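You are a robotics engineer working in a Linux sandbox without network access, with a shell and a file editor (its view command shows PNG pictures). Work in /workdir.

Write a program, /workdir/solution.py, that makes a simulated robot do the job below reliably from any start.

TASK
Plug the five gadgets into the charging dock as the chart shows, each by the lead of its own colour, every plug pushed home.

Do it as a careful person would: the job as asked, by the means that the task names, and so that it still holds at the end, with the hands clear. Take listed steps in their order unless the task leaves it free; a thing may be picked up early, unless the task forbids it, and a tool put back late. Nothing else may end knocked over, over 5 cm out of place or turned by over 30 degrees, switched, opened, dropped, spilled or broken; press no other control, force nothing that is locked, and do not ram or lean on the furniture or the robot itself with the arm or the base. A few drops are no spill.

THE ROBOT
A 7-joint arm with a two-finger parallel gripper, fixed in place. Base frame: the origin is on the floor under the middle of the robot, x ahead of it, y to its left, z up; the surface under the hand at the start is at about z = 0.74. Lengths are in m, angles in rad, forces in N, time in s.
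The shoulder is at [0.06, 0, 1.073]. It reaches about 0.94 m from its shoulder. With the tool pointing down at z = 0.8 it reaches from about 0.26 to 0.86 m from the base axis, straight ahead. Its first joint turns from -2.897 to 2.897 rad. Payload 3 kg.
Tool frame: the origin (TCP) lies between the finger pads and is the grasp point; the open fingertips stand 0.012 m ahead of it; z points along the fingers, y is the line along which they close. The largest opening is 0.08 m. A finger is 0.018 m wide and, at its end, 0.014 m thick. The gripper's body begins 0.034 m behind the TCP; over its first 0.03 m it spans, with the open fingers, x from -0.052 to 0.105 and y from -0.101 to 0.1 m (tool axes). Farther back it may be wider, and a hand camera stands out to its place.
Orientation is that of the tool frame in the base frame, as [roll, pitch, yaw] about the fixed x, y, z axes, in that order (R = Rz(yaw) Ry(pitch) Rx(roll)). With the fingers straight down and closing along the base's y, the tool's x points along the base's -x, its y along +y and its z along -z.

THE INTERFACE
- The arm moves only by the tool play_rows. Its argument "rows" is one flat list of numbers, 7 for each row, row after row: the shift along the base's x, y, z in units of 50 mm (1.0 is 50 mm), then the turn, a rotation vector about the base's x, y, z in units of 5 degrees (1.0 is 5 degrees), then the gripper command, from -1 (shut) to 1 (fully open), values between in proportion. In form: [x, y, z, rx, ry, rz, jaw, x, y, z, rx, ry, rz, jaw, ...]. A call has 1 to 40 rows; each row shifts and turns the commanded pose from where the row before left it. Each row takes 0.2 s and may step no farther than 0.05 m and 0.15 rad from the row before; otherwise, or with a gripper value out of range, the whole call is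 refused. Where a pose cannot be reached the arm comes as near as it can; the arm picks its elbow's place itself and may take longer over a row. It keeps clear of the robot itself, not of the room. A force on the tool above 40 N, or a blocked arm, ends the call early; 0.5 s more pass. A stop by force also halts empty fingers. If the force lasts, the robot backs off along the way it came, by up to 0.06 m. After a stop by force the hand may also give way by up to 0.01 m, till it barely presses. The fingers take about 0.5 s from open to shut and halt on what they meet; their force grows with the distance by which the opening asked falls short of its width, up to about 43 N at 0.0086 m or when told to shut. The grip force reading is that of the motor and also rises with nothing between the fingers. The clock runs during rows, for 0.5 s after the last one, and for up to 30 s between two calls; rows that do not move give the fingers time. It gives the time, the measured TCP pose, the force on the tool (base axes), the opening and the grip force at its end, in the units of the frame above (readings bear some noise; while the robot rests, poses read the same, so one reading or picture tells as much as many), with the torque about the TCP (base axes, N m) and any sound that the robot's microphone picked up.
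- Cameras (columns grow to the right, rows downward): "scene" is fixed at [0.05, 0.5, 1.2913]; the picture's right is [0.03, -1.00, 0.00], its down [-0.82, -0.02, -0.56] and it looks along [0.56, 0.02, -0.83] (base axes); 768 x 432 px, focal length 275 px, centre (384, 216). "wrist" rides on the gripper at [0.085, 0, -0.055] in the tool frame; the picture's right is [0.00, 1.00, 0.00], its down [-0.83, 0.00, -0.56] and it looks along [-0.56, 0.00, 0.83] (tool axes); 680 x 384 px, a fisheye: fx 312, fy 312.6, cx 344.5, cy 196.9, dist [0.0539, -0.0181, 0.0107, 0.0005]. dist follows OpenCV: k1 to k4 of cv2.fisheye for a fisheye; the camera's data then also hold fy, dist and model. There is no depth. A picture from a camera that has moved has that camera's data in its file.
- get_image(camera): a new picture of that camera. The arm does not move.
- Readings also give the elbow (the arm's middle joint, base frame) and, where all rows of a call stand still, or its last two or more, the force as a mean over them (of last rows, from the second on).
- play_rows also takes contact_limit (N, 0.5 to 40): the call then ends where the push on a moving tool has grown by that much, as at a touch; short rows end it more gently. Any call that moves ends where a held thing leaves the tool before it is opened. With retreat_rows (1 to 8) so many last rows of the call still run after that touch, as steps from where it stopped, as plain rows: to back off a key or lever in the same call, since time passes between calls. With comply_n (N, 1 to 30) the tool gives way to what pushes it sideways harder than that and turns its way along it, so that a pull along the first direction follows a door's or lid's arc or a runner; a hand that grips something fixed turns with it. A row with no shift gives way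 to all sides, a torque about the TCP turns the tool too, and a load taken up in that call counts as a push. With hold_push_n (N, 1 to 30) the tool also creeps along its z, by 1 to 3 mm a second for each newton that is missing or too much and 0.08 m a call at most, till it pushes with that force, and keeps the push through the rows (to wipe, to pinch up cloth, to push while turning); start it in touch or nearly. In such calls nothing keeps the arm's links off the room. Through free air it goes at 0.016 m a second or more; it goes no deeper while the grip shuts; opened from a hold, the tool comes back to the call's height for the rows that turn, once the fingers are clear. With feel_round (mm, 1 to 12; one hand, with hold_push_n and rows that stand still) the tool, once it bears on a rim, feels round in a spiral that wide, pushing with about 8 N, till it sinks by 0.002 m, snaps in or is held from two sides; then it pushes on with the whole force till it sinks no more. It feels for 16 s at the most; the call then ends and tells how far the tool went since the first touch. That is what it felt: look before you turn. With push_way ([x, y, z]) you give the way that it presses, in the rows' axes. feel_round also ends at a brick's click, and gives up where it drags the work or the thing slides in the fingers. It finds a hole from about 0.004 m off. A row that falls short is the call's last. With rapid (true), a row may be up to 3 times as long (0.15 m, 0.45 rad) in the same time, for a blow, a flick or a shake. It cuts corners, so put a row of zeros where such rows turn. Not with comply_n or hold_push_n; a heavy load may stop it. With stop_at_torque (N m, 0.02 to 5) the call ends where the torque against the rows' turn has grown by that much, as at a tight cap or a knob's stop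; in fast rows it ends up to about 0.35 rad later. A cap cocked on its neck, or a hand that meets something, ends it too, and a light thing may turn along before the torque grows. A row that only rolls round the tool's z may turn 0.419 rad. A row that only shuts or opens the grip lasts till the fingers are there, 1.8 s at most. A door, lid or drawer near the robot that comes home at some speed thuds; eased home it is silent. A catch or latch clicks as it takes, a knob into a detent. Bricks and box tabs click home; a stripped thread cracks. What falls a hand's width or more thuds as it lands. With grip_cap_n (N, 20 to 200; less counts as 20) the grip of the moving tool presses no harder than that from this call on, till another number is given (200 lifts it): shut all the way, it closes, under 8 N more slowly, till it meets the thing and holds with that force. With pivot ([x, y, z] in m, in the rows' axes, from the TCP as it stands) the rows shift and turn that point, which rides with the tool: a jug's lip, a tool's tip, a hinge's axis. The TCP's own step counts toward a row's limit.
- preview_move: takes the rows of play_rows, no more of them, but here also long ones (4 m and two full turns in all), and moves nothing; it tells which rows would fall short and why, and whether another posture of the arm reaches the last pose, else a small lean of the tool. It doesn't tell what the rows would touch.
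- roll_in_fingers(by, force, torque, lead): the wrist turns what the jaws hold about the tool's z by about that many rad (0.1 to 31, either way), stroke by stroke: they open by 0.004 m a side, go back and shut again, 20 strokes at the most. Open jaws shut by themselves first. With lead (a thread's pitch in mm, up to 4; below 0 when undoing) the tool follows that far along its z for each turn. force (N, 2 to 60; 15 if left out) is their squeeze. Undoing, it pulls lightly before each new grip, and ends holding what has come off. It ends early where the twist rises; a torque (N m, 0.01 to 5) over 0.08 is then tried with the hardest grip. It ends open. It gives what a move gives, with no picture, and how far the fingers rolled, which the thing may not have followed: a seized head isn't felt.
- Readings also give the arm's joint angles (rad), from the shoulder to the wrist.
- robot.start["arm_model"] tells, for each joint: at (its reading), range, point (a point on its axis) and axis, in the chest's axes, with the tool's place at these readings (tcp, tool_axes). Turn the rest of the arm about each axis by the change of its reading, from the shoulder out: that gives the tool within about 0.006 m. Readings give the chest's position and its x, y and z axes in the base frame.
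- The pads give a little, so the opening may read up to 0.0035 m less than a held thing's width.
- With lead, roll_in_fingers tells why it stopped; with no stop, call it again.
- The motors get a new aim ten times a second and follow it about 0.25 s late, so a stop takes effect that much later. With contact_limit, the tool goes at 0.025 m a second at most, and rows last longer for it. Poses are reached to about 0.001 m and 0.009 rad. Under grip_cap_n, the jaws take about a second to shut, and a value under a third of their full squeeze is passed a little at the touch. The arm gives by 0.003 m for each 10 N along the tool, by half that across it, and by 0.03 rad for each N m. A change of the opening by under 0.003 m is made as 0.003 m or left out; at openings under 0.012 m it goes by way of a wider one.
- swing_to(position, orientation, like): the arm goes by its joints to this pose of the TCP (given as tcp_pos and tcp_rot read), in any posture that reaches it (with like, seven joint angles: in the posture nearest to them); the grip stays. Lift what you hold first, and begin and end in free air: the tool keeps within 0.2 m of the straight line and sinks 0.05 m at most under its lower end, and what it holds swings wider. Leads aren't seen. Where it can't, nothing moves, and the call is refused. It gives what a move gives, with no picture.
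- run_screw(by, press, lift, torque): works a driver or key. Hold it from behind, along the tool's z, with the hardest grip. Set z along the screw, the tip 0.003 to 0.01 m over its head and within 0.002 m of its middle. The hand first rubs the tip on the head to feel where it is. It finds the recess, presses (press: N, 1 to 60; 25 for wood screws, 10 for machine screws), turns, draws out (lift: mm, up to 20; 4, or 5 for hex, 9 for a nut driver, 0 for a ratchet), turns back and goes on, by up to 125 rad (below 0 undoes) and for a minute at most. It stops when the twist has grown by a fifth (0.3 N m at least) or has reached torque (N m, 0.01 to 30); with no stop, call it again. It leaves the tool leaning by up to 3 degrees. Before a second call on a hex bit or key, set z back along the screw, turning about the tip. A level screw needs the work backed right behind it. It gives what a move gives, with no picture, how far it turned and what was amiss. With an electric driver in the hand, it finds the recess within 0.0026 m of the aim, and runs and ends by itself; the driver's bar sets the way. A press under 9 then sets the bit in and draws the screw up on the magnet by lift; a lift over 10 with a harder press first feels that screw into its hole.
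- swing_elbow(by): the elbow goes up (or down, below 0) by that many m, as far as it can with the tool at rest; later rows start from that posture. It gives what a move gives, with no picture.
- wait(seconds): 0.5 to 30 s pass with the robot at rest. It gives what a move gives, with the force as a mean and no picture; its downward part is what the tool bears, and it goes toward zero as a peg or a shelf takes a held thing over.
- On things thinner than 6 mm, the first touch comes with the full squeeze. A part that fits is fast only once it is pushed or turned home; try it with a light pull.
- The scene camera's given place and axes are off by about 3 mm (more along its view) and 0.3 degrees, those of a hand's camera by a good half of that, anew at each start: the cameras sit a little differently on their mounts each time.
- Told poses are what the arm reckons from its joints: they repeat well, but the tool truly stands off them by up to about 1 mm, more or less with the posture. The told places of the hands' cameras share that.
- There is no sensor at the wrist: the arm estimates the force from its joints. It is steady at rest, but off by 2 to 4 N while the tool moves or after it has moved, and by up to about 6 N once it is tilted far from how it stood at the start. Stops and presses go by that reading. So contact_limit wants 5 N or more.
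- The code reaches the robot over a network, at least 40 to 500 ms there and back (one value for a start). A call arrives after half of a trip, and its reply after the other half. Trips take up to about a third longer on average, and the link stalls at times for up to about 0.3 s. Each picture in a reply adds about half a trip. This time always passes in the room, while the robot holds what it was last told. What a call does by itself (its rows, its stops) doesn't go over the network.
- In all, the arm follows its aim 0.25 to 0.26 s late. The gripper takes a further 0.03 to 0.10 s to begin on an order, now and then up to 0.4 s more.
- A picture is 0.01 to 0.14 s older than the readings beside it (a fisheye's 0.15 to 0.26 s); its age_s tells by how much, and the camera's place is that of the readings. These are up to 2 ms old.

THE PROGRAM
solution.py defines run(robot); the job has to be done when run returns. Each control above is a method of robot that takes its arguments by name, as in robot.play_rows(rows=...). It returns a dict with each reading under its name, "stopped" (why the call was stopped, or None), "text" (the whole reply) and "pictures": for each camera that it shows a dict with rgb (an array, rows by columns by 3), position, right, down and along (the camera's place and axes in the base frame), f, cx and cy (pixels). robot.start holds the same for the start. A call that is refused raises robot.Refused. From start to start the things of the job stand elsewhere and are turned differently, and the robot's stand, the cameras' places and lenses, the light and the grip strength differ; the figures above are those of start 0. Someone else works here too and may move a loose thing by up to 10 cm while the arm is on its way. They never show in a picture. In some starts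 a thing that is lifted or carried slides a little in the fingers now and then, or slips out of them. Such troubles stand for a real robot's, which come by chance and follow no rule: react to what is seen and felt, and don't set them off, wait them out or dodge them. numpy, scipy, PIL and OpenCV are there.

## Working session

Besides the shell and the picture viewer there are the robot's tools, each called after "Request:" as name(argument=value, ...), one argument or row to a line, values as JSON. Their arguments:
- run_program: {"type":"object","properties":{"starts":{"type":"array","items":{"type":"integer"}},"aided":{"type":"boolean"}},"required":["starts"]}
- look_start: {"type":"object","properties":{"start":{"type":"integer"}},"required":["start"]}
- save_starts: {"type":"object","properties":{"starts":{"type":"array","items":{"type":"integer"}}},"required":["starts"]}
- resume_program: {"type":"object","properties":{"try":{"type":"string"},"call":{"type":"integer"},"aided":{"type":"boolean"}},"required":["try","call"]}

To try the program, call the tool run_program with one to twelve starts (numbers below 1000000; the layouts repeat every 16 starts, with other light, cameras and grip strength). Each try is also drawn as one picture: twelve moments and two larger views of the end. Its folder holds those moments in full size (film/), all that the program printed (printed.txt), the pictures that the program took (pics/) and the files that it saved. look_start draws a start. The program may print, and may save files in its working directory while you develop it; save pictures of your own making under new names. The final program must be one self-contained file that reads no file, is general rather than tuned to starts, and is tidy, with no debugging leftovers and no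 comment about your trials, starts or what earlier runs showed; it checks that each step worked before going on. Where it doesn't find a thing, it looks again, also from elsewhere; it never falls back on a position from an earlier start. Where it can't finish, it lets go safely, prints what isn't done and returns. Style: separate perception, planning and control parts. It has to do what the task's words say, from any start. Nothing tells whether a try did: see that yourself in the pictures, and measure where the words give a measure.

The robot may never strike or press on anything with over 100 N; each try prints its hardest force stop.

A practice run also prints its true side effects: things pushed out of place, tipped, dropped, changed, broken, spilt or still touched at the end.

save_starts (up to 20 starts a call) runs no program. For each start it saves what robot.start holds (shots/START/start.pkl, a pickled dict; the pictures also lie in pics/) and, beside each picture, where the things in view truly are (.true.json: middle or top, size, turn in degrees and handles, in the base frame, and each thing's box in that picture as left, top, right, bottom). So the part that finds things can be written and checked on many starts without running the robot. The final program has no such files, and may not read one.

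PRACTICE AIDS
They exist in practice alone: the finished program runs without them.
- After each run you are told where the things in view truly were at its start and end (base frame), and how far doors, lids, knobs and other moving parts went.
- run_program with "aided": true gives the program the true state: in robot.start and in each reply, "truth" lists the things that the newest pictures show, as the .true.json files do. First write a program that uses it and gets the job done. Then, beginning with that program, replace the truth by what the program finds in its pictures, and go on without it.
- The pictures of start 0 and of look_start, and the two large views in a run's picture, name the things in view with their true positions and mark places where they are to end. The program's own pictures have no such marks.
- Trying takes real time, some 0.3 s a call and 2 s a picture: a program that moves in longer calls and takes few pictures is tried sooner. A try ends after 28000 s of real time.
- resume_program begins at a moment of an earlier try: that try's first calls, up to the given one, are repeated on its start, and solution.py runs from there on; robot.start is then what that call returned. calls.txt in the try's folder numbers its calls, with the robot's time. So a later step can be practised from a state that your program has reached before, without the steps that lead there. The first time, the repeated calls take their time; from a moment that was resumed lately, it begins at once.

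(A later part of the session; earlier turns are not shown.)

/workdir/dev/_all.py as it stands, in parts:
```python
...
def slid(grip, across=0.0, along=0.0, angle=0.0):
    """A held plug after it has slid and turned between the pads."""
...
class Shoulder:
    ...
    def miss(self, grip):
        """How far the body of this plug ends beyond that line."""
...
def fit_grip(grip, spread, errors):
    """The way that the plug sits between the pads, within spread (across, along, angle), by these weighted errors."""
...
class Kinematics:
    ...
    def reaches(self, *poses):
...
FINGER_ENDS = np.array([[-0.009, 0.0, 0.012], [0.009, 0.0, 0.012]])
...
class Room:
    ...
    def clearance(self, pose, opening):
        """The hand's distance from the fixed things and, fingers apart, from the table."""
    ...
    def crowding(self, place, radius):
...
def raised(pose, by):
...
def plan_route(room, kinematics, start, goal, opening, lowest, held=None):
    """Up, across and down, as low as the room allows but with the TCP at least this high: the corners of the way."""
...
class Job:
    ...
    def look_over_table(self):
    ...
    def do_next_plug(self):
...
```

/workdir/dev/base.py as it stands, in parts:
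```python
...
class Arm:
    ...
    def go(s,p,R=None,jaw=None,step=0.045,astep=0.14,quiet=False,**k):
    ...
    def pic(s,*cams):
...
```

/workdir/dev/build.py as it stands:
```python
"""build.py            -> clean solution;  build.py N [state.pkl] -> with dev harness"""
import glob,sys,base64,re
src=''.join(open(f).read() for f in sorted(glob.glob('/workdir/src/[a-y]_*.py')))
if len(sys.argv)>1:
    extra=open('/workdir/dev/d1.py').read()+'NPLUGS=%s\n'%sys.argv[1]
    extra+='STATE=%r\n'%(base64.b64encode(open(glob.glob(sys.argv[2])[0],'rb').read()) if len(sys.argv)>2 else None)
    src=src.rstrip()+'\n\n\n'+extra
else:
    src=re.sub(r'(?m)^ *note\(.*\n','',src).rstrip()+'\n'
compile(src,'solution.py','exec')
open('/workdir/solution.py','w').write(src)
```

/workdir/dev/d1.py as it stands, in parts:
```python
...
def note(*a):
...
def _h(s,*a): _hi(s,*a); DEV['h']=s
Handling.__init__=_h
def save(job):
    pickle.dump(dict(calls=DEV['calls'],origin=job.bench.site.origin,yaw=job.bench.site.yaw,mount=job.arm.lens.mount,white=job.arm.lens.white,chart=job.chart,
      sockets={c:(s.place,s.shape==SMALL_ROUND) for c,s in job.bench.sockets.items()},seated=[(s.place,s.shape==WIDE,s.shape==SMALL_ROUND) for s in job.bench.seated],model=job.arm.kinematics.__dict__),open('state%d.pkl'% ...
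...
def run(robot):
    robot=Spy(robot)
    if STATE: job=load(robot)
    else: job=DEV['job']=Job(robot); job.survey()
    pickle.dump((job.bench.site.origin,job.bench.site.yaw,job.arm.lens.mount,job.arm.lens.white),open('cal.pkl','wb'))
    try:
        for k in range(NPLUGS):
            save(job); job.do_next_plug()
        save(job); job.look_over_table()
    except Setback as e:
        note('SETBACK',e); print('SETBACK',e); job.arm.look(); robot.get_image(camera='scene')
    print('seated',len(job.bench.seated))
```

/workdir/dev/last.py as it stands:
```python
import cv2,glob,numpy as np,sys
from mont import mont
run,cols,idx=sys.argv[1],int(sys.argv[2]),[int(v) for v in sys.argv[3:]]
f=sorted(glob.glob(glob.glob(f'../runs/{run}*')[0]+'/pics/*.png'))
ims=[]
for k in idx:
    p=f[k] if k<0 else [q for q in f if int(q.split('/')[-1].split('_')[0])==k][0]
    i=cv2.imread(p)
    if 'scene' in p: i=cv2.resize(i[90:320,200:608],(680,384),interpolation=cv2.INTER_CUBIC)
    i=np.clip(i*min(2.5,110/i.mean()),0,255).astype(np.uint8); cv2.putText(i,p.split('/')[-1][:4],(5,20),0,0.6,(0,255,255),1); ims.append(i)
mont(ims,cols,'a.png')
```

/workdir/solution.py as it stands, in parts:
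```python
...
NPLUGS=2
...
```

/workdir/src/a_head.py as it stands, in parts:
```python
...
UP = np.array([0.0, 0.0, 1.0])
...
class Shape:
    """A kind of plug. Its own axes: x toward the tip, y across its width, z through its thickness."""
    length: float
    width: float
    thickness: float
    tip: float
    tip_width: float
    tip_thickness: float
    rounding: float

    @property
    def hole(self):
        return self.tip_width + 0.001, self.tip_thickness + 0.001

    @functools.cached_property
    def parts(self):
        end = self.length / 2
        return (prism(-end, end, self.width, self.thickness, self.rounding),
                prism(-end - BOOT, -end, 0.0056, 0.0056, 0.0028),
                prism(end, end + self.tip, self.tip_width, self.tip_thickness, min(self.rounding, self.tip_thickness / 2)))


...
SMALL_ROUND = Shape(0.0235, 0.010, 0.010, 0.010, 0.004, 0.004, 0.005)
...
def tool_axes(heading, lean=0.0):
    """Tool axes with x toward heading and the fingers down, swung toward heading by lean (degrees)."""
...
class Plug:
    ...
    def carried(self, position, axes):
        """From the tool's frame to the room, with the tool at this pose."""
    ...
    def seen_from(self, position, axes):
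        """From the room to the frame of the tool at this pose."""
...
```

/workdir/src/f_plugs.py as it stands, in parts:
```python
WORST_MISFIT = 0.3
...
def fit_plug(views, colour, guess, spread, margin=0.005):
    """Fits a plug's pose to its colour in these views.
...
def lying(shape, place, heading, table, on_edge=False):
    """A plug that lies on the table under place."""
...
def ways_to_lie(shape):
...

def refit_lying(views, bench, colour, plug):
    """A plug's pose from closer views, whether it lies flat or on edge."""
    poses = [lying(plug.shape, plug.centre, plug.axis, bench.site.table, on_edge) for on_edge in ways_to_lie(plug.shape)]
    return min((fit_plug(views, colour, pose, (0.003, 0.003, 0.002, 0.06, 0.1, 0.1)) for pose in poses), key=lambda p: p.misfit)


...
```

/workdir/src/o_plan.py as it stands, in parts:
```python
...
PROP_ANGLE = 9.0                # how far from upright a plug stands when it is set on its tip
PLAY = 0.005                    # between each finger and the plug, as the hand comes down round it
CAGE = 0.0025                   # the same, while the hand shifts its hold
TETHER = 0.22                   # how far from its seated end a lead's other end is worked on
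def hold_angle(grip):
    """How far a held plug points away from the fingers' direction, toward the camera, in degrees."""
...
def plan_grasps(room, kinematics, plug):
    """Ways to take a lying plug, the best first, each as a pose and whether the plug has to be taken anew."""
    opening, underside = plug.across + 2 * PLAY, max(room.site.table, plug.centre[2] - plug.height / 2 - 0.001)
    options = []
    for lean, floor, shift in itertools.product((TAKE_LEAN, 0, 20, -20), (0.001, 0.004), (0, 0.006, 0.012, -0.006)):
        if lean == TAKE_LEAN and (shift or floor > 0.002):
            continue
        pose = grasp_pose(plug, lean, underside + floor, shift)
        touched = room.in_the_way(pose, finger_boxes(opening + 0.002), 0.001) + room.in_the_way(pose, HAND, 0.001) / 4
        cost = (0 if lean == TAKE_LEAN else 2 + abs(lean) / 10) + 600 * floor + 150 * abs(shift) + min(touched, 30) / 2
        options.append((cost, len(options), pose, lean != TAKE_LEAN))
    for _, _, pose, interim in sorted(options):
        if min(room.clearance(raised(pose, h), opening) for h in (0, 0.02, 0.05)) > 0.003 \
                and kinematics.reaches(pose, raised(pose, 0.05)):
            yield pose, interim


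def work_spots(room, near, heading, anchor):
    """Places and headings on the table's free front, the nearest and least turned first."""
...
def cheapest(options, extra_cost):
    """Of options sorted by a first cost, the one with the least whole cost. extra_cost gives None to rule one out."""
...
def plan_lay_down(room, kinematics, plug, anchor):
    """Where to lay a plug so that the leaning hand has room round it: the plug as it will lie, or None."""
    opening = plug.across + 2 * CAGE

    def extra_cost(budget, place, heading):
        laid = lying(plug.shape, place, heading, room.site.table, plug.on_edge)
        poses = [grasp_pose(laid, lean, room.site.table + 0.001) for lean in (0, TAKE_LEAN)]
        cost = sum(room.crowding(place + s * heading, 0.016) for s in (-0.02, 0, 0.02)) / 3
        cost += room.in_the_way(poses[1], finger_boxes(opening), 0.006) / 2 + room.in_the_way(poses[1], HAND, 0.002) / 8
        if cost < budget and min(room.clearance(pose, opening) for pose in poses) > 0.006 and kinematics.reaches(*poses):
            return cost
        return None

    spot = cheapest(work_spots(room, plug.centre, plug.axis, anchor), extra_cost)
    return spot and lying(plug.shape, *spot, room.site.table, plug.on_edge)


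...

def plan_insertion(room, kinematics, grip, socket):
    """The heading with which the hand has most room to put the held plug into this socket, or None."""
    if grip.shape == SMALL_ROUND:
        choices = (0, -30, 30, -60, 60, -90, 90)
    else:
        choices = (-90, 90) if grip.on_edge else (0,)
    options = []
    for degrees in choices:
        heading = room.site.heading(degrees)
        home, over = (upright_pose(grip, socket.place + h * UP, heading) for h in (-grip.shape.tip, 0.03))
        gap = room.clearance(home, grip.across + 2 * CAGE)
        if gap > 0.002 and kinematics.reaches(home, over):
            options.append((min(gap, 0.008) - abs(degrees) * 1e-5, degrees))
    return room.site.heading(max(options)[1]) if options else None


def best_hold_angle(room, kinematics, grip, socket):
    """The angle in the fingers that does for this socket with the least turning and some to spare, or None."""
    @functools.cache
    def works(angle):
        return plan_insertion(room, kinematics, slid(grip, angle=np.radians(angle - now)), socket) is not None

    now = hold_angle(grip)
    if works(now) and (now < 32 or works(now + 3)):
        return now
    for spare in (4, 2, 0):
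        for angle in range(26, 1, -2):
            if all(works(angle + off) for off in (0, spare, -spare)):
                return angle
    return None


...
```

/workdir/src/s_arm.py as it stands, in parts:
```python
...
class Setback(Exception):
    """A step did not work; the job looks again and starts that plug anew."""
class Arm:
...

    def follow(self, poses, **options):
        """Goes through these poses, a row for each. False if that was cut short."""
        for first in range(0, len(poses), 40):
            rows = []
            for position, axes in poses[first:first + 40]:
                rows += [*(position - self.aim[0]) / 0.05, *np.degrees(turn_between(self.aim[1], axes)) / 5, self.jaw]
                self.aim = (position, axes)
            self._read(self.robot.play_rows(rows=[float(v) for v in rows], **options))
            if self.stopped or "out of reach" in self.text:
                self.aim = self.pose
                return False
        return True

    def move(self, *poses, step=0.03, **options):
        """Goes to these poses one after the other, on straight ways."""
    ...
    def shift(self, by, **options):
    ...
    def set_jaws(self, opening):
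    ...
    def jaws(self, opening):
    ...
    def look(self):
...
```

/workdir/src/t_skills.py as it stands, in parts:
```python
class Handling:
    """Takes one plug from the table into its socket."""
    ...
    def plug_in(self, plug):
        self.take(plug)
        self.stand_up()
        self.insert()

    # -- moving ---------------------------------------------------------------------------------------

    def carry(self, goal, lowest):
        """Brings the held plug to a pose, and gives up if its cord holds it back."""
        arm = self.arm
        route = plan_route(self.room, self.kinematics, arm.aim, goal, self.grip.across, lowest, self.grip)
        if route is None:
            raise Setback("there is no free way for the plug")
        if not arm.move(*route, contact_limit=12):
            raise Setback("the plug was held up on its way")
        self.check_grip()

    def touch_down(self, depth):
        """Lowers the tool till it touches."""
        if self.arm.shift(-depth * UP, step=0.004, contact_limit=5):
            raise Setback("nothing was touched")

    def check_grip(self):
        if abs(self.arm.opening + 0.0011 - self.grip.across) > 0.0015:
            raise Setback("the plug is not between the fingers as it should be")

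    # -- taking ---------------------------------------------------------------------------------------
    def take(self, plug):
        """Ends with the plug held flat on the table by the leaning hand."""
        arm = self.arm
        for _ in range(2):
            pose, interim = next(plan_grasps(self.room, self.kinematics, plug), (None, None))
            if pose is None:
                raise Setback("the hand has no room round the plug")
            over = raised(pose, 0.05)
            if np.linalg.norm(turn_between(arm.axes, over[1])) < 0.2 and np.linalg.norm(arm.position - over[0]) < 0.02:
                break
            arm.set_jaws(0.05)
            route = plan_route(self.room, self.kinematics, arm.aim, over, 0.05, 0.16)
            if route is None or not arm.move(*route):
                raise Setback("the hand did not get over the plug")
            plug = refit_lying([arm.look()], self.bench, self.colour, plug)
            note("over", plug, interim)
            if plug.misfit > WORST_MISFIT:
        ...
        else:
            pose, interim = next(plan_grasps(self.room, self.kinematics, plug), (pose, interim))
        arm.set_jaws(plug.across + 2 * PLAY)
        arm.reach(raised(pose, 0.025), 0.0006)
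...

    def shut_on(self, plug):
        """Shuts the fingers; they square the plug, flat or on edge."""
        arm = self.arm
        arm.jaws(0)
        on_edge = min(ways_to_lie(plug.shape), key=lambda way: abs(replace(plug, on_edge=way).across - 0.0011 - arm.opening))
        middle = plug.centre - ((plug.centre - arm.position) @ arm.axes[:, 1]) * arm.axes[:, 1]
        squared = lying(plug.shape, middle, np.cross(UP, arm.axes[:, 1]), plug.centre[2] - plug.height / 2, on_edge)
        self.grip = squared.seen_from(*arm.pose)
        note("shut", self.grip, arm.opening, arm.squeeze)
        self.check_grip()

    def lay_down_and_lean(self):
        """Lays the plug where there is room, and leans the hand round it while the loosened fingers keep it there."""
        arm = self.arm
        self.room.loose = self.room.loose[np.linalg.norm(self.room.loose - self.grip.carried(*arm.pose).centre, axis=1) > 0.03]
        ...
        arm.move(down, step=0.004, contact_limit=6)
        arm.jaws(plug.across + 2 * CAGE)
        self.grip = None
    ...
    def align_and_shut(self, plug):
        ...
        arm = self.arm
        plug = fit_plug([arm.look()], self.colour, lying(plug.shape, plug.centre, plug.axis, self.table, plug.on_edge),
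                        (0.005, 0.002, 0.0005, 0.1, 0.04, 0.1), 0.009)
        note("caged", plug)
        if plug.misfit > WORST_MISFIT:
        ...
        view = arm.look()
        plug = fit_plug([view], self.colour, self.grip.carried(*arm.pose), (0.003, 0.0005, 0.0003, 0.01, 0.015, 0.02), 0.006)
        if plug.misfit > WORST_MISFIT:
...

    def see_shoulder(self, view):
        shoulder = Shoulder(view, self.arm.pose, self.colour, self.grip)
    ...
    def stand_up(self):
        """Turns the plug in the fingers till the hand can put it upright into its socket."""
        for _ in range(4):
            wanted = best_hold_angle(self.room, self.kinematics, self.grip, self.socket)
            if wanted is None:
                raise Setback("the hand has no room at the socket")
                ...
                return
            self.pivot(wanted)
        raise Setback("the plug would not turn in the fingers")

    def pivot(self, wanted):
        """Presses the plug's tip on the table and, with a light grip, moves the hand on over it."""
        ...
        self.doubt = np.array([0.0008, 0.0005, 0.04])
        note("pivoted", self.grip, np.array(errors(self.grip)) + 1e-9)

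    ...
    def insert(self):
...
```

View /workdir/dev/a.png

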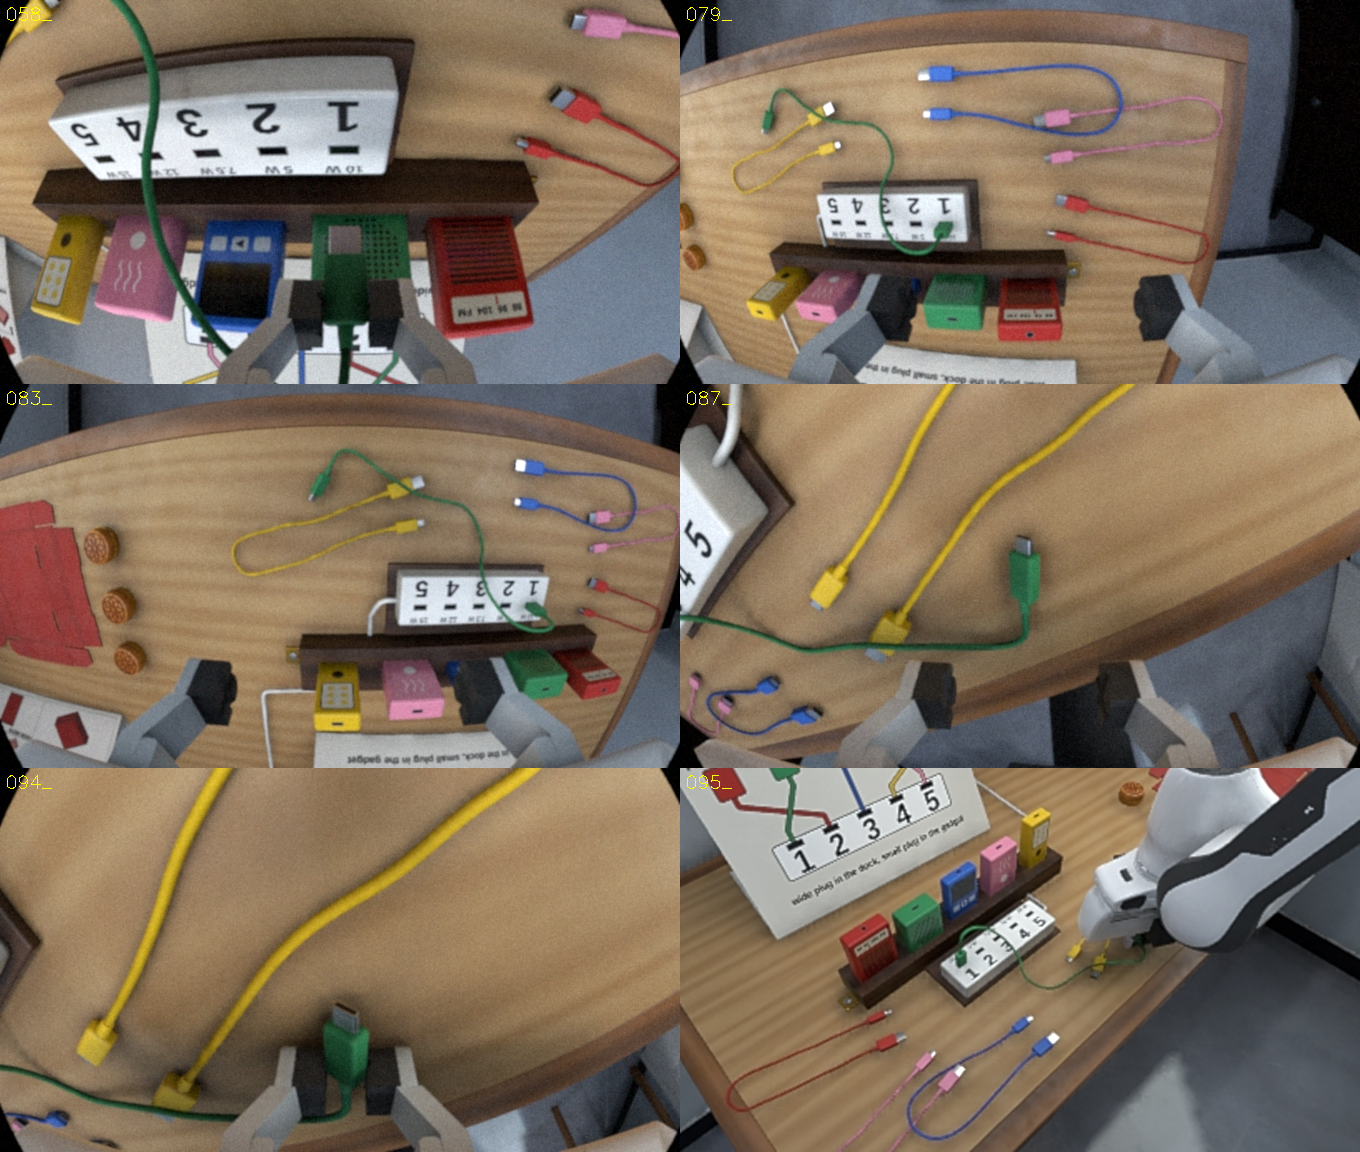

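```bash
cd /workdir; python3 - <<'EOF'
p='/workdir/src/a_head.py'; s=open(p).read()
s=s.replace('''    @functools.cached_property
    def parts(self):
        end''','''    @property
    def diagonal(self):
        return np.hypot(self.width - 2 * self.rounding, self.thickness - 2 * self.rounding) + 2 * self.rounding

    @functools.cached_property
    def parts(self):
        end''')
open(p,'w').write(s)

p='/workdir/src/o_plan.py'; s=open(p).read()
s=s.replace('''    if works(now) and (now < 32 or works(now + 3)):
        return now
''','''    if square and works(now):
        return now
''').replace('''def best_hold_angle(room, kinematics, grip, socket):
    """The angle in the fingers that does for this socket with the least turning and some to spare, or None."""''','''def best_hold_angle(room, kinematics, grip, socket, square):
    """The angle in the fingers that does for this socket with the least turning and some to spare, or None.

    A plug that may be askew between the pads has to be turned by some degrees: that squares it."""''')
s=s.replace('''            if all(works(angle + off) for off in (0, spare, -spare)):''','''            if abs(angle - now) > (2 if square else 7) and all(works(angle + off) for off in (0, spare, -spare)):''')
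s=s.replace('''    opening, underside = plug.across + 2 * PLAY, max(''','''    opening, underside = plug.shape.diagonal + 2 * PLAY, max(''')
s=s.replace('''    opening = plug.across + 2 * CAGE

    def extra''','''    opening = plug.shape.diagonal + 2 * CAGE

    def extra''')
s=s.replace('PLAY = 0.005 ','PLAY = 0.004 ').replace('CAGE = 0.0025 ','CAGE = 0.002  ')
s=s.replace('''def plan_insertion(''','''def plan_put_down(room, kinematics, grip, pose, anchor):
    """Where to let go of a held plug so that it comes to lie on the free table: the tool's pose, or None."""
    def release(place, heading):
        axes = tool_axes(heading, min(30.0, 90 - hold_angle(grip)))
        lowest = min((np.vstack(grip.parts() + [FINGER_ENDS]) @ axes[2]))
        return place - (axes @ grip.centre) * (1, 1, 0) + (0.003 - lowest) * UP, axes

    def extra_cost(budget, place, heading):
        cost, pose = room.crowding(place, 0.03) / 5, release(place, heading)
        return cost if cost < budget and room.clearance(pose, 0.04) > 0.005 and kinematics.reaches(pose) else None

    spot = cheapest(work_spots(room, grip.carried(*pose).centre, pose[1][:, 0], anchor), extra_cost)
    return spot and release(*spot)


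def plan_insertion(''')
open(p,'w').write(s)

p='/workdir/src/t_skills.py'; s=open(p).read()
s=s.replace('''        if abs(self.arm.opening + 0.0011 - self.grip.across) > 0.0015:
            raise Setback("the plug is not between the fingers as it should be")
''','''        shape = self.grip.shape
        if not shape.thickness - 0.0015 < self.arm.held_width < shape.diagonal + 0.0015:
            raise Setback("the plug is not between the fingers")

    def sits_square(self):
        """Tells from the opening whether the pads bear on two faces of the plug, and takes note which."""
        ways = [replace(self.grip, on_edge=way) for way in ways_to_lie(self.grip.shape)]
        self.grip = min(ways, key=lambda way: abs(way.across - self.arm.held_width))
        return self.grip.shape == SMALL_ROUND or abs(self.grip.across - self.arm.held_width) < 0.0005
''')
a=s.index('    def shut_on'); b=s.index('    def lay_down_and_lean')
s=s[:a]+'''    def shut_on(self, plug):
        """Shuts the fingers; they bring the plug into line, but it may stay rolled onto a corner."""
        arm = self.arm
        arm.jaws(0)
        middle = plug.centre - ((plug.centre - arm.position) @ arm.axes[:, 1]) * arm.axes[:, 1]
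        underside = max(self.table, plug.centre[2] - plug.height / 2 - 0.003)
        self.grip = lying(plug.shape, middle, np.cross(UP, arm.axes[:, 1]), underside, plug.on_edge).seen_from(*arm.pose)
        self.check_grip()
        height = self.grip.height if self.sits_square() else 0.9 * plug.shape.diagonal
        height = self.grip.height if self.sits_square() else height
        self.grip.centre += (underside + height / 2 - self.grip.carried(*arm.pose).centre[2]) * arm.axes[2]
        note("shut", self.grip, arm.opening, arm.squeeze)

'''.replace('''        height = self.grip.height if self.sits_square() else 0.9 * plug.shape.diagonal
        height = self.grip.height if self.sits_square() else height
''','''        square = self.sits_square()
        height = self.grip.height if square else 0.9 * plug.shape.diagonal
''')+s[b:]
s=s.replace("arm.set_jaws(plug.across + 2 * PLAY)","arm.set_jaws(plug.shape.diagonal + 2 * PLAY)").replace("arm.jaws(plug.across + 2 * CAGE)","arm.jaws(plug.shape.diagonal + 2 * CAGE)")
s=s.replace('''        plug = fit_plug([arm.look()], self.colour, lying(plug.shape, plug.centre, plug.axis, self.table, plug.on_edge),
                        (0.005, 0.002, 0.0005, 0.1, 0.04, 0.1), 0.009)
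''','''        plug = refit_lying([arm.look()], self.bench, self.colour, plug, (0.005, 0.002, 0.0005, 0.1, 0.04, 0.1), 0.009)
''')
a=s.index('        plug = fit_plug([view], self.colour, self.grip.carried(*arm.pose), (0.003, 0.0005'); b=s.index('    def see_shoulder')
s=s[:a]+'''        plug = fit_plug([view], self.colour, self.grip.carried(*arm.pose), (0.003, 0.0005, 0.0003, 0.01, 0.015, 0.01), 0.006)
        note("grip", plug.seen_from(*arm.pose))
        if plug.misfit > WORST_MISFIT:
            raise Setback("the plug does not sit in the fingers as it should")
        self.grip.centre[1] = plug.seen_from(*arm.pose).centre[1]
        shoulder = self.see_shoulder(view)
        self.grip = fit_grip(self.grip, (0.0001, 0.003, 0.001), lambda grip: shoulder.miss(grip) / 0.00015)
        note("grip", self.grip)

'''+s[b:]
s=s.replace('''        for _ in range(4):
            wanted = best_hold_angle(self.room, self.kinematics, self.grip, self.socket)
''','''        square = self.grip.shape == SMALL_ROUND
        for _ in range(4):
            wanted = best_hold_angle(self.room, self.kinematics, self.grip, self.socket, square)
''').replace('''            self.pivot(wanted)
        raise''','''            self.pivot(wanted)
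            square = self.sits_square()
        raise''')
s=s.replace('''        self.check_grip()
        self.grip = slid(''','''        self.check_grip()
        self.sits_square()
        self.grip = slid(''').replace('note("pivoted", self.grip, ','note("pivoted", self.grip, arm.opening, arm.squeeze, ')
s=s.replace('''        self.take(plug)
        self.stand_up()
        self.insert()
''','''        try:
            self.take(plug)
            self.stand_up()
            self.insert()
        except Setback as setback:
            note("SETBACK", setback)
            self.give_up()
            raise

    def give_up(self):
        """Lays down whatever is held, and leaves the hand open and raised."""
        arm = self.arm
        arm.aim = arm.pose
        if self.grip is not None and arm.opening > 0.002:
            arm.shift(0.015 * UP, step=0.005, grip_cap_n=200)
            pose = plan_put_down(self.room, self.kinematics, self.grip, arm.pose, self.anchor)
            route = pose and plan_route(self.room, self.kinematics, arm.aim, raised(pose, 0.012), self.grip.across, 0.04, self.grip)
            if route and arm.move(*route, contact_limit=12):
                arm.move(pose, step=0.004, contact_limit=6)
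        arm.jaws(0.028)
        arm.shift(0.06 * UP, step=0.01)
''')
open(p,'w').write(s)

p='/workdir/src/f_plugs.py'; s=open(p).read()
s=s.replace('def refit_lying(views, bench, colour, plug):','def refit_lying(views, bench, colour, plug, spread=(0.003, 0.003, 0.002, 0.06, 0.1, 0.1), margin=0.005):').replace('pose, (0.003, 0.003, 0.002, 0.06, 0.1, 0.1)) for pose in poses)','pose, spread, margin) for pose in poses)')
open(p,'w').write(s)
p='/workdir/src/s_arm.py'; s=open(p).read()
s=s.replace('''    def follow(self''','''    @property
    def held_width(self):
        """The width of what is held, allowing for the give of the pads."""
        return self.opening + 0.00105

    def follow(self''')
open(p,'w').write(s)
p='/workdir/dev/d1.py'; s=open(p).read()
s=s[:s.index("    try:\n        for k in range(NPLUGS)")]+'''    fails=0
    while len(job.bench.seated)<NPLUGS and fails<2:
        save(job)
        try: job.do_next_plug()
        except Setback as e: print('SETBACK',e); fails+=1
    save(job); job.look_over_table()
    print('seated',len(job.bench.seated))
'''
s=s.replace('''    Handling.__init__=_h''','''Handling.__init__=_h''')
s=s.replace("def save(job):","""_g=Handling.give_up
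def _gu(s):
    r=s.arm.robot; r.get_image(camera='wrist'); r.get_image(camera='scene'); _g(s)
Handling.give_up=_gu
def save(job):""")
open(p,'w').write(s)
EOF
ls runs/026*/*.pkl; cd dev; python3 build.py 4 '../runs/026*/state63.pkl'
```

```text
runs/026_start0/cal.pkl
runs/026_start0/state18.pkl
runs/026_start0/state62.pklTraceback (most recent call last):
  File "/workdir/dev/build.py", line 6, in <module>
    extra+='STATE=%r\n'%(base64.b64encode(open(glob.glob(sys.argv[2])[0],'rb').read()) if len(sys.argv)>2 else None)
                                               ~~~~~~~~~~~~~~~~~~~~~~^^^
IndexError: list index out of range
```

```bash
cd /workdir/dev; python3 build.py 4 '../runs/026*/state62.pkl'
```

```text
(no output)
```

Request:
resume_program(
  try="026_start0",
  call=62,
)

```text
start 0: the program ran to its end; ended at 357 s after 192 calls; force stops 0; side effects: none; picture: runs/027_start0/film.png
truly, at the start (base frame, m): red lead middle [0.278, 0.75, 0.742]; wide red plug middle [0.317, 0.641, 0.744], turned 37.0 degrees; small red plug middle [0.354, 0.662, 0.745], turned -69.0 degrees; green lead middle [0.581, 0.187, 0.742]; wide green plug middle [0.497, 0.266, 0.744], turned -110.0 degrees; small green plug middle [0.532, 0.29, 0.744], turned 124.0 degrees; blue lead middle [0.259, 0.536, 0.743]; wide blue plug middle [0.318, 0.437, 0.744], turned 20.0 degrees; small blue plug middle [0.348, 0.467, 0.744], turned -56.0 degrees; pink lead middle [0.187, 0.64, 0.742]; wide pink plug middle [0.267, 0.556, 0.744], turned -26.0 degrees; small pink plug middle [0.291, 0.591, 0.744], turned -36.0 degrees; yellow lead middle [0.561, 0.315, 0.742]; wide yellow plug middle [0.45, 0.351, 0.744], turned 142.0 degrees; small yellow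 plug middle [0.474, 0.385, 0.744], turned 143.0 degrees; music player middle [0.529, 0.557, 0.798], turned -45.0 degrees
truly, at the end (base frame, m): red lead middle [0.278, 0.75, 0.742]; wide red plug middle [0.317, 0.641, 0.744], turned 37.0 degrees; small red plug middle [0.354, 0.662, 0.745], turned -69.0 degrees; green lead middle [0.384, 0.501, 0.774]; wide green plug middle [0.425, 0.549, 0.785], turned 43.0 degrees; small green plug middle [0.419, 0.422, 0.747], turned -48.0 degrees; blue lead middle [0.259, 0.536, 0.743]; wide blue plug middle [0.318, 0.437, 0.744], turned 20.0 degrees; small blue plug middle [0.348, 0.467, 0.744], turned -10.0 degrees; pink lead middle [0.187, 0.64, 0.742]; wide pink plug middle [0.267, 0.556, 0.744], turned -26.0 degrees; small pink plug middle [0.291, 0.591, 0.744], turned -36.0 degrees; yellow lead middle [0.562, 0.318, 0.742]; wide yellow plug middle [0.449, 0.352, 0.744], turned -132.0 degrees; small yellow plug middle [0.474, 0.385, 0.744], turned 147.0 degrees; pocket radio middle [0.419, 0.667, 0.8], turned -45.0 degrees
SETBACK the plug does not sit in the fingers as it should
SETBACK the plug did not find the hole
seated 1
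```

```bash
cd /workdir; cat runs/027*/log.txt
```

```text
[70 t115] next green s [ 173.  -125.8    4. ] hd150 p-0 m0.08
[73 t126] over s [ 172.8 -125.2    5.1] hd151 p-0 m0.09 True
[78 t132] shut s a=90.0 yaw=0.0 hold[ 0.4 -0.   6.8] tip[28.1 -0.   6.8] m0.00 13.2mm 42.90
[84 t148] caged sE [  64.2 -167.7    7.5] hd120 p6 m0.25
[86 t151] shut s a=44.2 yaw=-0.0 hold[-5.3 -0.   8. ] tip[14.  -0.  27.8] m0.00 13.0mm 38.80
[88 t152] grip s a=44.3 yaw=0.0 hold[-2.1  0.3 11.2] tip[17.3  0.3 31.1] m0.36
[88 t152] SETBACK the plug does not sit in the fingers as it should
[103 t174] next green s [  68.9 -163.5    3.9] hd127 p-0 m0.09
[106 t185] over s [  69.9 -162.5    4.2] hd127 p-1 m0.06 False
[112 t191] caged s [  69.9 -162.4    4.3] hd127 p-0 m0.09
[114 t194] shut s a=44.1 yaw=0.0 hold[-4.9 -0.   8.4] tip[14.4 -0.  28.3] m0.00 12.7mm 42.90
[116 t195] grip s a=44.1 yaw=0.0 hold[-4.9  0.1  8.3] tip[14.4  0.1 28.3] m0.07
[116 t195] grip s a=44.1 yaw=0.0 hold[-4.7  0.1  8.6] tip[14.6  0.1 28.5] m0.00
[118 t202] touch -0.1mm
[122 t206] press 14.60 [ 7.6 -7.6 -1. ] 26
[123 t208] stroked [-1.1  3.2  7.3]
[126 t211] pivoted sE a=24.5 yaw=0.0 hold[-6.1  0.1  5.4] tip[ 5.5  0.1 30.7] m0.00 7.2mm 43.40 [-0.3 -1.5  0. ]
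[129 t225] hover -0.4mm 0.91 [ 0.3  0.9  0.8  1.4 -0.2  0.9 -1.4]
[131 t228] touch -0.4mm -0.20
[131 t228] grip sE a=24.8 yaw=0.0 hold[-5.5  0.1  5.4] tip[ 6.1  0.1 30.6] m0.00 hole [-0.3  0.  -0.3]
[137 t234] tap [-0. -0.] [ 0.7 -0.3] -0.9mm 8.00
[142 t238] tap [-0.   0.6] [1.  0.6] -0.6mm 9.20
[148 t244] tap [-0.2  0.4] [ 0.7 -0.3] -0.9mm 8.10
[154 t249] tap [-0.2  0.8] [0.9 0.6] -0.7mm 9.10
[160 t255] tap [-0.2  0.8] [0.5 0.6] -0.8mm 9.40
[166 t261] tap [-0.2 -1.2] [ 0.9 -0.8] -1.0mm 8.90
[172 t266] tap [-0.2 -1.2] [ 0.3 -1.5] -1.4mm 8.40
[177 t271] tap [-0.2  1.4] [0.1 1.6] -0.7mm 9.90
[183 t276] tap [-0.6 -0.2] [0.2 0.4] -1.0mm 9.20
[189 t282] tap [-0.6 -0.8] [ 0.3 -0.9] -1.3mm 10.10
[193 t285] tap [-0.8 -0.2] [ 0.5 -0.1] -0.7mm 9.20
[197 t289] tap [-0.2 -2.2] [ 0.9 -2.2] -1.3mm 7.90
[202 t294] tap [-0.8 -0.4] [ 0.3 -0.5] -1.2mm 8.30
[206 t298] tap [-0.   2.4] [0.6 3. ] -0.5mm 6.30
[211 t303] tap [-0.8 -0. ] [0.1 0.2] -1.1mm 9.40
[216 t307] tap [-0.4 -2. ] [ 0.4 -2.1] -1.4mm 9.00
[222 t313] tap [-0.8 -1. ] [-0.  -0.8] -1.2mm 9.00
[228 t318] tap [-0.4  2. ] [0.1 1.9] -0.7mm 9.40
[234 t324] tap [-0.4 -2.6] [ 0.3 -2.2] -1.5mm 7.50
[239 t328] tap [-1.   0.4] [-0.1  0.3] -0.2mm 8.50
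[240 t329] SETBACK the plug did not find the hole
```

```bash
cd /workdir/dev; ls ../runs/027*/pics/*.png | xargs -n1 basename | tr '\n' ' '; python3 - <<'EOF'
import cv2,glob,numpy as np
from mont import mont
f=sorted(glob.glob('../runs/027*/pics/*.png'))
print(len(f))
EOF
```

```text
082_wrist.png 085_wrist.png 089_wrist.png 103_wrist.png 107_wrist.png 108_wrist.png 109_scene.png 119_wrist.png 124_wrist.png 128_wrist.png 134_wrist.png 139_wrist.png 150_wrist.png 154_wrist.png 273_wrist.png 274_scene.png 284_wrist.png 287_wrist.png 18
```

```bash
cd /workdir/dev; python3 last.py 027 2 107 139 150 154 273 274
```

```text
(no output)
```

View /workdir/dev/a.png

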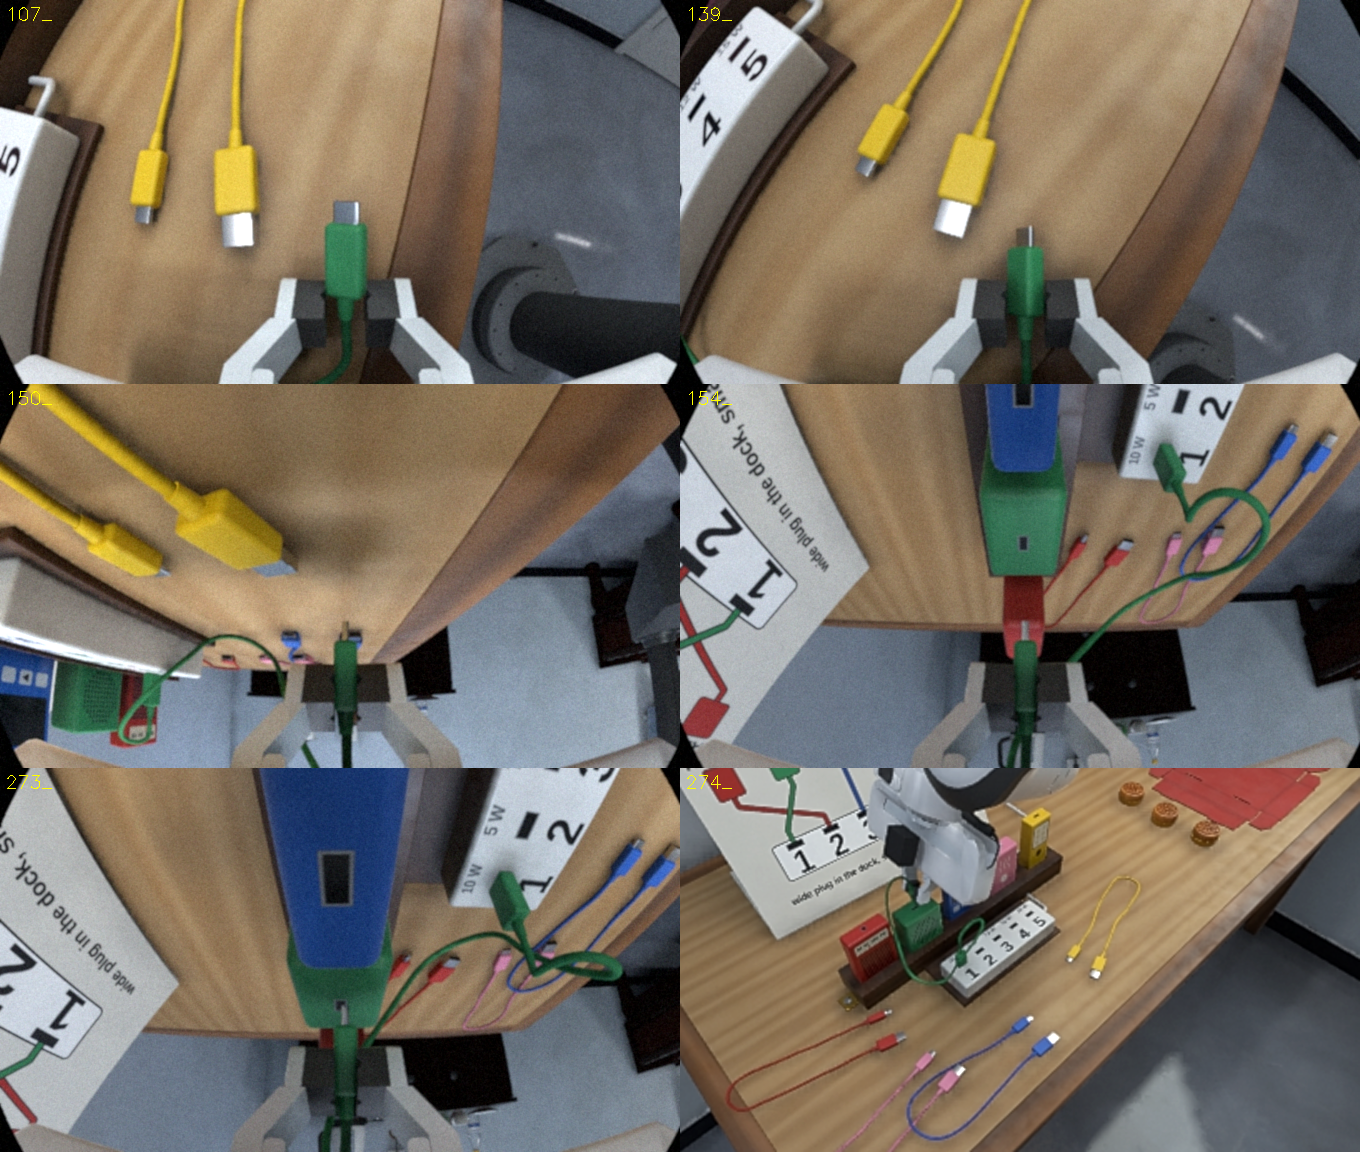

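```bash
cd /workdir/dev; sed -n '125,142p' ../runs/027*/calls.txt; cat base.py | head -50; grep -n "small" ../shots/0/pics/*wrist.true.json | head -3
```

```text
125 210.6 s play_rows
126 210.7 s get_image
127 223.7 s play_rows
128 224.6 s play_rows
129 224.7 s get_image
130 226.3 s play_rows
131 227.9 s play_rows
132 228.8 s play_rows
133 229.7 s play_rows
134 230.5 s play_rows
135 231.5 s play_rows
136 232.8 s play_rows
137 233.8 s play_rows
138 234.7 s play_rows
139 235.5 s play_rows
140 236.4 s play_rows
141 237.6 s play_rows
142 238.5 s play_rows
import numpy as np, cv2, pickle, time
from scipy.spatial.transform import Rotation as Rot
np.set_printoptions(precision=4,suppress=True,linewidth=200)
Z=np.array([0,0,1.])
def unit(v): v=np.asarray(v,float); return v/np.linalg.norm(v)
def frame(xh,tilt):
    """tool x points horizontally along xh when tilt=0; tilt>0 swings the fingers toward xh"""
    xh=unit([xh[0],xh[1],0]); t=np.radians(tilt)
    z=-Z*np.cos(t)+xh*np.sin(t); x=xh*np.cos(t)+Z*np.sin(t)
    return np.column_stack([x,np.cross(z,x),z])
class Arm:
    def __init__(s,robot):
        s.r=robot; s.jaw=1; s.take(robot.start); s.sync()
    def sync(s): s.cp=s.p.copy(); s.cR=s.R.copy()
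    def take(s,o):
        s.o=o; s.p=np.array(o['tcp_pos']); s.R=Rot.from_euler('xyz',o['tcp_rot']).as_matrix(); return o
    def rows(s,p,R,jaw=None,step=0.045,astep=0.14):
        if jaw is not None: s.jaw=jaw
        d=np.asarray(p)-s.cp; w=Rot.from_matrix(R@s.cR.T).as_rotvec()
        n=int(max(1,np.ceil(np.linalg.norm(d)/step),np.ceil(np.linalg.norm(w)/astep)))
        s.cp=np.array(p,float); s.cR=R.copy()
        return [list(d/n/0.05)+list(np.degrees(w)/n/5)+[s.jaw]]*n
    def play(s,rows,**k):
        for i in range(0,len(rows),40):
            o=s.take(s.r.play_rows(rows=[float(v) for r in rows[i:i+40] for v in r],**k))
        return o
    def still(s,n,**k): return s.play([[0]*6+[s.jaw]]*n,**k)
    def go(s,p,R=None,jaw=None,step=0.045,astep=0.14,quiet=False,**k):
        R=s.cR if R is None else R; p0=s.cp.copy()
        o=s.play(s.rows(p,R,jaw,step,astep),**k)
        if o['stopped']:
            u=unit(s.cp-p0); s.cp=p0+u*((s.p-p0)@u)
        if not quiet: print('go',np.asarray(p),'err mm',np.round((s.p-p)*1000,1),'deg',np.round(np.degrees(Rot.from_matrix(s.R@R.T).as_rotvec()),1),str(o['stopped'])[:30],'F',o['wrist_force'],'w',o['gripper_width'],'q',np.round(o['joint angles'],2),'t',o['time'])
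        return o
    def pic(s,*cams):
        for c in cams or ['wrist']: o=s.r.get_image(camera=c)
        return o
CAM=np.array([0.085,0,-0.055]); ALONG=unit([-0.562,0,0.827])
def view(target,xh,tilt,dist):
    R=frame(xh,tilt); return np.asarray(target)-R@ALONG*dist-R@CAM,R
1:{"time_s": 0.0, "things": [{"name": "red lead", "centre": [0.278, 0.75, 0.742], "corners": [[0.223, 0.809, 0.742], [0.307, 0.658, 0.744], [0.344, 0.678, 0.745], [0.252, 0.828, 0.742]], "top_z": 0.745, "box": [553, -54, 692, 92]}, {"name": "wide red plug", "centre": [0.317, 0.641, 0.744], "size": [0.009, 0.016, 0.046], "yaw": 37.0, "tilt": 90, "foot_top_z": [0.74, 0.749], "box": [541, 16, 583, 52]}, {"name": "small red plug", "centre": [0.354, 0.662, 0.745], "size": [0.01, 0.01, 0.042], "yaw": -69.0, "tilt": 90, "foot_top_z": [0.74, 0.75], "box": [552, 52, 587, 79]}, {"name": "green lead", "centre": [0.581, 0.187, 0.742], "corners": [[0.509, 0.25, 0.744], [0.614, 0.112, 0.742], [0.641, 0.131, 0.742], [0.542, 0.276, 0.744]], "top_z": 0.745, "box": [168, 175, 259, 250]}, {"name": "wide green plug", "centre": [0.497, 0.266, 0.744], "size": [0.009, 0.016, 0.046], "yaw": -110.0, "tilt": 90, "foot_top_z": [0.74, 0.749], "box": [233, 152, 263, 177]}, {"name": "small green plug", "centre": [0.532, 0.29, 0.744], "size": [0.008, 0.012, 0.039], "yaw": 124.0, "tilt": 90, "foot_top_z": [0.74, 0.748], "box": [257, 179, 281, 197]}, {"name": "blue lead", "centre": [0.259, 0.536, 0.743], "corners": [[0.196, 0.571, 0.744], [0.304, 0.452, 0.744], [0.336, 0.479, 0.744], [0.233, 0.603, 0.745]], "top_z": 0.746, "box": [397, -108, 577, 52]}, {"name": "wide blue plug", "centre": [0.318, 0.437, 0.744], "size": [0.009, 0.016, 0.046], "yaw": 20.0, "tilt": 90, "foot_top_z": [0.74, 0.749], "box": [370, -8, 413, 30]}, {"name":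 "small blue plug", "centre": [0.348, 0.467, 0.744], "size": [0.008, 0.012, 0.039], "yaw": -56.0, "tilt": 90, "foot_top_z": [0.74, 0.748], "box": [401, 25, 437, 56]}, {"name": "pink lead", "centre": [0.187, 0.64, 0.742], "corners": [[0.136, 0.7, 0.742], [0.118, 0.673, 0.742], [0.25, 0.568, 0.744], [0.277, 0.601, 0.744]], "top_z": 0.745, "box": [471, -166, 673, 36]}, {"name": "wide pink plug", "centre": [0.267, 0.556, 0.744], "size": [0.009, 0.016, 0.046], "yaw": -26.0, "tilt": 90, "foot_top_z": [0.74, 0.749], "box": [480, -48, 528, 1]}, {"name": "small pink plug", "centre": [0.291, 0.591, 0.744], "size": [0.008, 0.012, 0.039], "yaw": -36.0, "tilt": 90, "foot_top_z": [0.74, 0.748], "box": [510, -18, 549, 22]}, {"name": "yellow lead", "centre": [0.561, 0.315, 0.742], "corners": [[0.488, 0.376, 0.744], [0.467, 0.34, 0.744], [0.622, 0.264, 0.742], [0.637, 0.294, 0.742]], "top_z": 0.745, "box": [259, 143, 333, 250]}, {"name": "wide yellow plug", "centre": [0.45, 0.351, 0.744], "size": [0.009, 0.016, 0.046], "yaw": 142.0, "tilt": 90, "foot_top_z": [0.74, 0.749], "box": [299, 110, 325, 145]}, {"name": "small yellow plug", "centre": [0.474, 0.385, 0.744], "size": [0.008, 0.012, 0.039], "yaw": 143.0, "tilt": 90, "foot_top_z": [0.74, 0.748], "box": [331, 132, 353, 161]}, {"name": "music player", "centre": [0.529, 0.557, 0.798], "size": [0.056, 0.018, 0.1], "yaw": -45.0, "tilt": 0, "foot_top_z": [0.748, 0.848], "box": [456, 182, 522, 254]}]}
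```

```bash
cd /workdir/dev; cat > e15.py <<'EOF'
def run(robot):
    a=Arm(robot); a.jaw=-1; p0=a.p.copy(); f0=np.array(a.o['wrist_force']); R0=a.R.copy()
    B=np.array([[.7071,-.7071,0],[.7071,.7071,0],[0,0,1]])
    for k in range(10):
        o=a.go(a.cp-[0,0,0.001],quiet=True)
        print(k,'d,n,z',np.round(B@(a.p-p0)*1000,1),'rot',np.round(B@np.degrees(Rot.from_matrix(a.R@R0.T).as_rotvec()),1),'F',np.round(B@(o['wrist_force']-f0),1),'snap' in o['text'])
        if k in (2,9): a.pic('wrist')
        if o['wrist_force'][2]-f0[2]>26: a.pic('wrist'); break
EOF
cat base.py e15.py > ../solution.py
```

```text
(no output)
```

Request:
resume_program(
  try="027_start0",
  call=135,
)

```text
start 0: the program ran to its end; ended at 240 s after 12 calls; force stops 0; side effects: dock lead green b is still touched; picture: runs/028_start0/film.png
truly, at the start (base frame, m): red lead middle [0.278, 0.75, 0.742]; wide red plug middle [0.317, 0.641, 0.744], turned 37.0 degrees; small red plug middle [0.354, 0.662, 0.745], turned -69.0 degrees; green lead middle [0.581, 0.187, 0.742]; wide green plug middle [0.497, 0.266, 0.744], turned -110.0 degrees; small green plug middle [0.532, 0.29, 0.744], turned 124.0 degrees; blue lead middle [0.259, 0.536, 0.743]; wide blue plug middle [0.318, 0.437, 0.744], turned 20.0 degrees; small blue plug middle [0.348, 0.467, 0.744], turned -56.0 degrees; pink lead middle [0.187, 0.64, 0.742]; wide pink plug middle [0.267, 0.556, 0.744], turned -26.0 degrees; small pink plug middle [0.291, 0.591, 0.744], turned -36.0 degrees; yellow lead middle [0.561, 0.315, 0.742]; wide yellow plug middle [0.45, 0.351, 0.744], turned 142.0 degrees; small yellow plug middle [0.474, 0.385, 0.744], turned 143.0 degrees; music player middle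 [0.529, 0.557, 0.798], turned -45.0 degrees
truly, at the end (base frame, m): red lead middle [0.278, 0.75, 0.742]; wide red plug middle [0.317, 0.641, 0.744], turned 37.0 degrees; small red plug middle [0.354, 0.662, 0.745], turned -69.0 degrees; green lead middle [0.424, 0.585, 0.829]; wide green plug middle [0.425, 0.549, 0.785], turned 44.0 degrees; small green plug middle [0.475, 0.612, 0.852], turned -135.0 degrees; blue lead middle [0.259, 0.536, 0.743]; wide blue plug middle [0.318, 0.437, 0.744], turned 20.0 degrees; small blue plug middle [0.348, 0.467, 0.744], turned -132.0 degrees; pink lead middle [0.187, 0.64, 0.742]; wide pink plug middle [0.267, 0.556, 0.744], turned -26.0 degrees; small pink plug middle [0.291, 0.591, 0.744], turned -36.0 degrees; yellow lead middle [0.562, 0.318, 0.742]; wide yellow plug middle [0.449, 0.352, 0.744], turned -132.0 degrees; small yellow plug middle [0.474, 0.385, 0.744], turned 147.0 degrees; pocket speaker middle [0.474, 0.612, 0.791], turned -45.0 degrees
0 d,n,z [ 0.7  0.8 -0.8] rot [ 0.1 -0.1  0.1] F [ 0.8 -0.4  0.5] False
1 d,n,z [ 0.4  1.  -2. ] rot [ 0.1 -0.1  0.1] F [0.6 0.1 0.4] False
2 d,n,z [ 0.7  0.7 -2.8] rot [ 0.1 -0.1  0.1] F [ 1.1 -0.1  0.5] False
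3 d,n,z [ 0.4  0.8 -3.9] rot [ 0.1 -0.1  0.1] F [1.3 0.4 0.1] False
4 d,n,z [ 0.4  0.8 -4.3] rot [ 0.1 -0.1  0.1] F [1.3 0.4 1.2] False
5 d,n,z [ 0.4  0.8 -4.3] rot [ 0.1 -0.   0.2] F [ 1.2 -0.6  4.2] False
6 d,n,z [ 0.5  0.9 -4.3] rot [ 0.1 -0.   0.2] F [ 1.3 -1.1  6.1] False
7 d,n,z [ 0.5  1.1 -4.3] rot [ 0.2 -0.   0.2] F [ 1.3 -1.6  8. ] False
8 d,n,z [ 0.5  0.8 -4.3] rot [ 0.4 -0.   0.1] F [0.7 0.4 8.8] False
9 d,n,z [ 0.5  1.2 -4.3] rot [ 0.2 -0.   0.2] F [ 1.1 -2.4 11.6] False
```

```bash
cd /workdir/dev; cat > e15.py <<'EOF'
def run(robot):
    a=Arm(robot); a.jaw=-1; p0=a.p.copy(); f0=np.array(a.o['wrist_force']); R0=a.R.copy()
    B=np.array([[.7071,-.7071,0],[.7071,.7071,0],[0,0,1]])
    a.go(a.cp-[0,0,0.006],quiet=True)
    for k in range(10):
        o=a.go(a.cp-[0,0,0.0025],quiet=True)
        print(k,'d,n,z',np.round(B@(a.p-p0)*1000,1),'rot',np.round(B@np.degrees(Rot.from_matrix(a.R@R0.T).as_rotvec()),1),'F',np.round(B@(o['wrist_force']-f0),1),'snap' in o['text'])
        end=o['wrist_force'][2]-f0[2]>26
        if k==0 or end: print([(t['centre'],t['tilt']) for t in a.pic('wrist')['truth'] if t['name']=='small green plug'])
        if end: break
EOF
cat base.py e15.py > ../solution.py
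```

```text
(no output)
```

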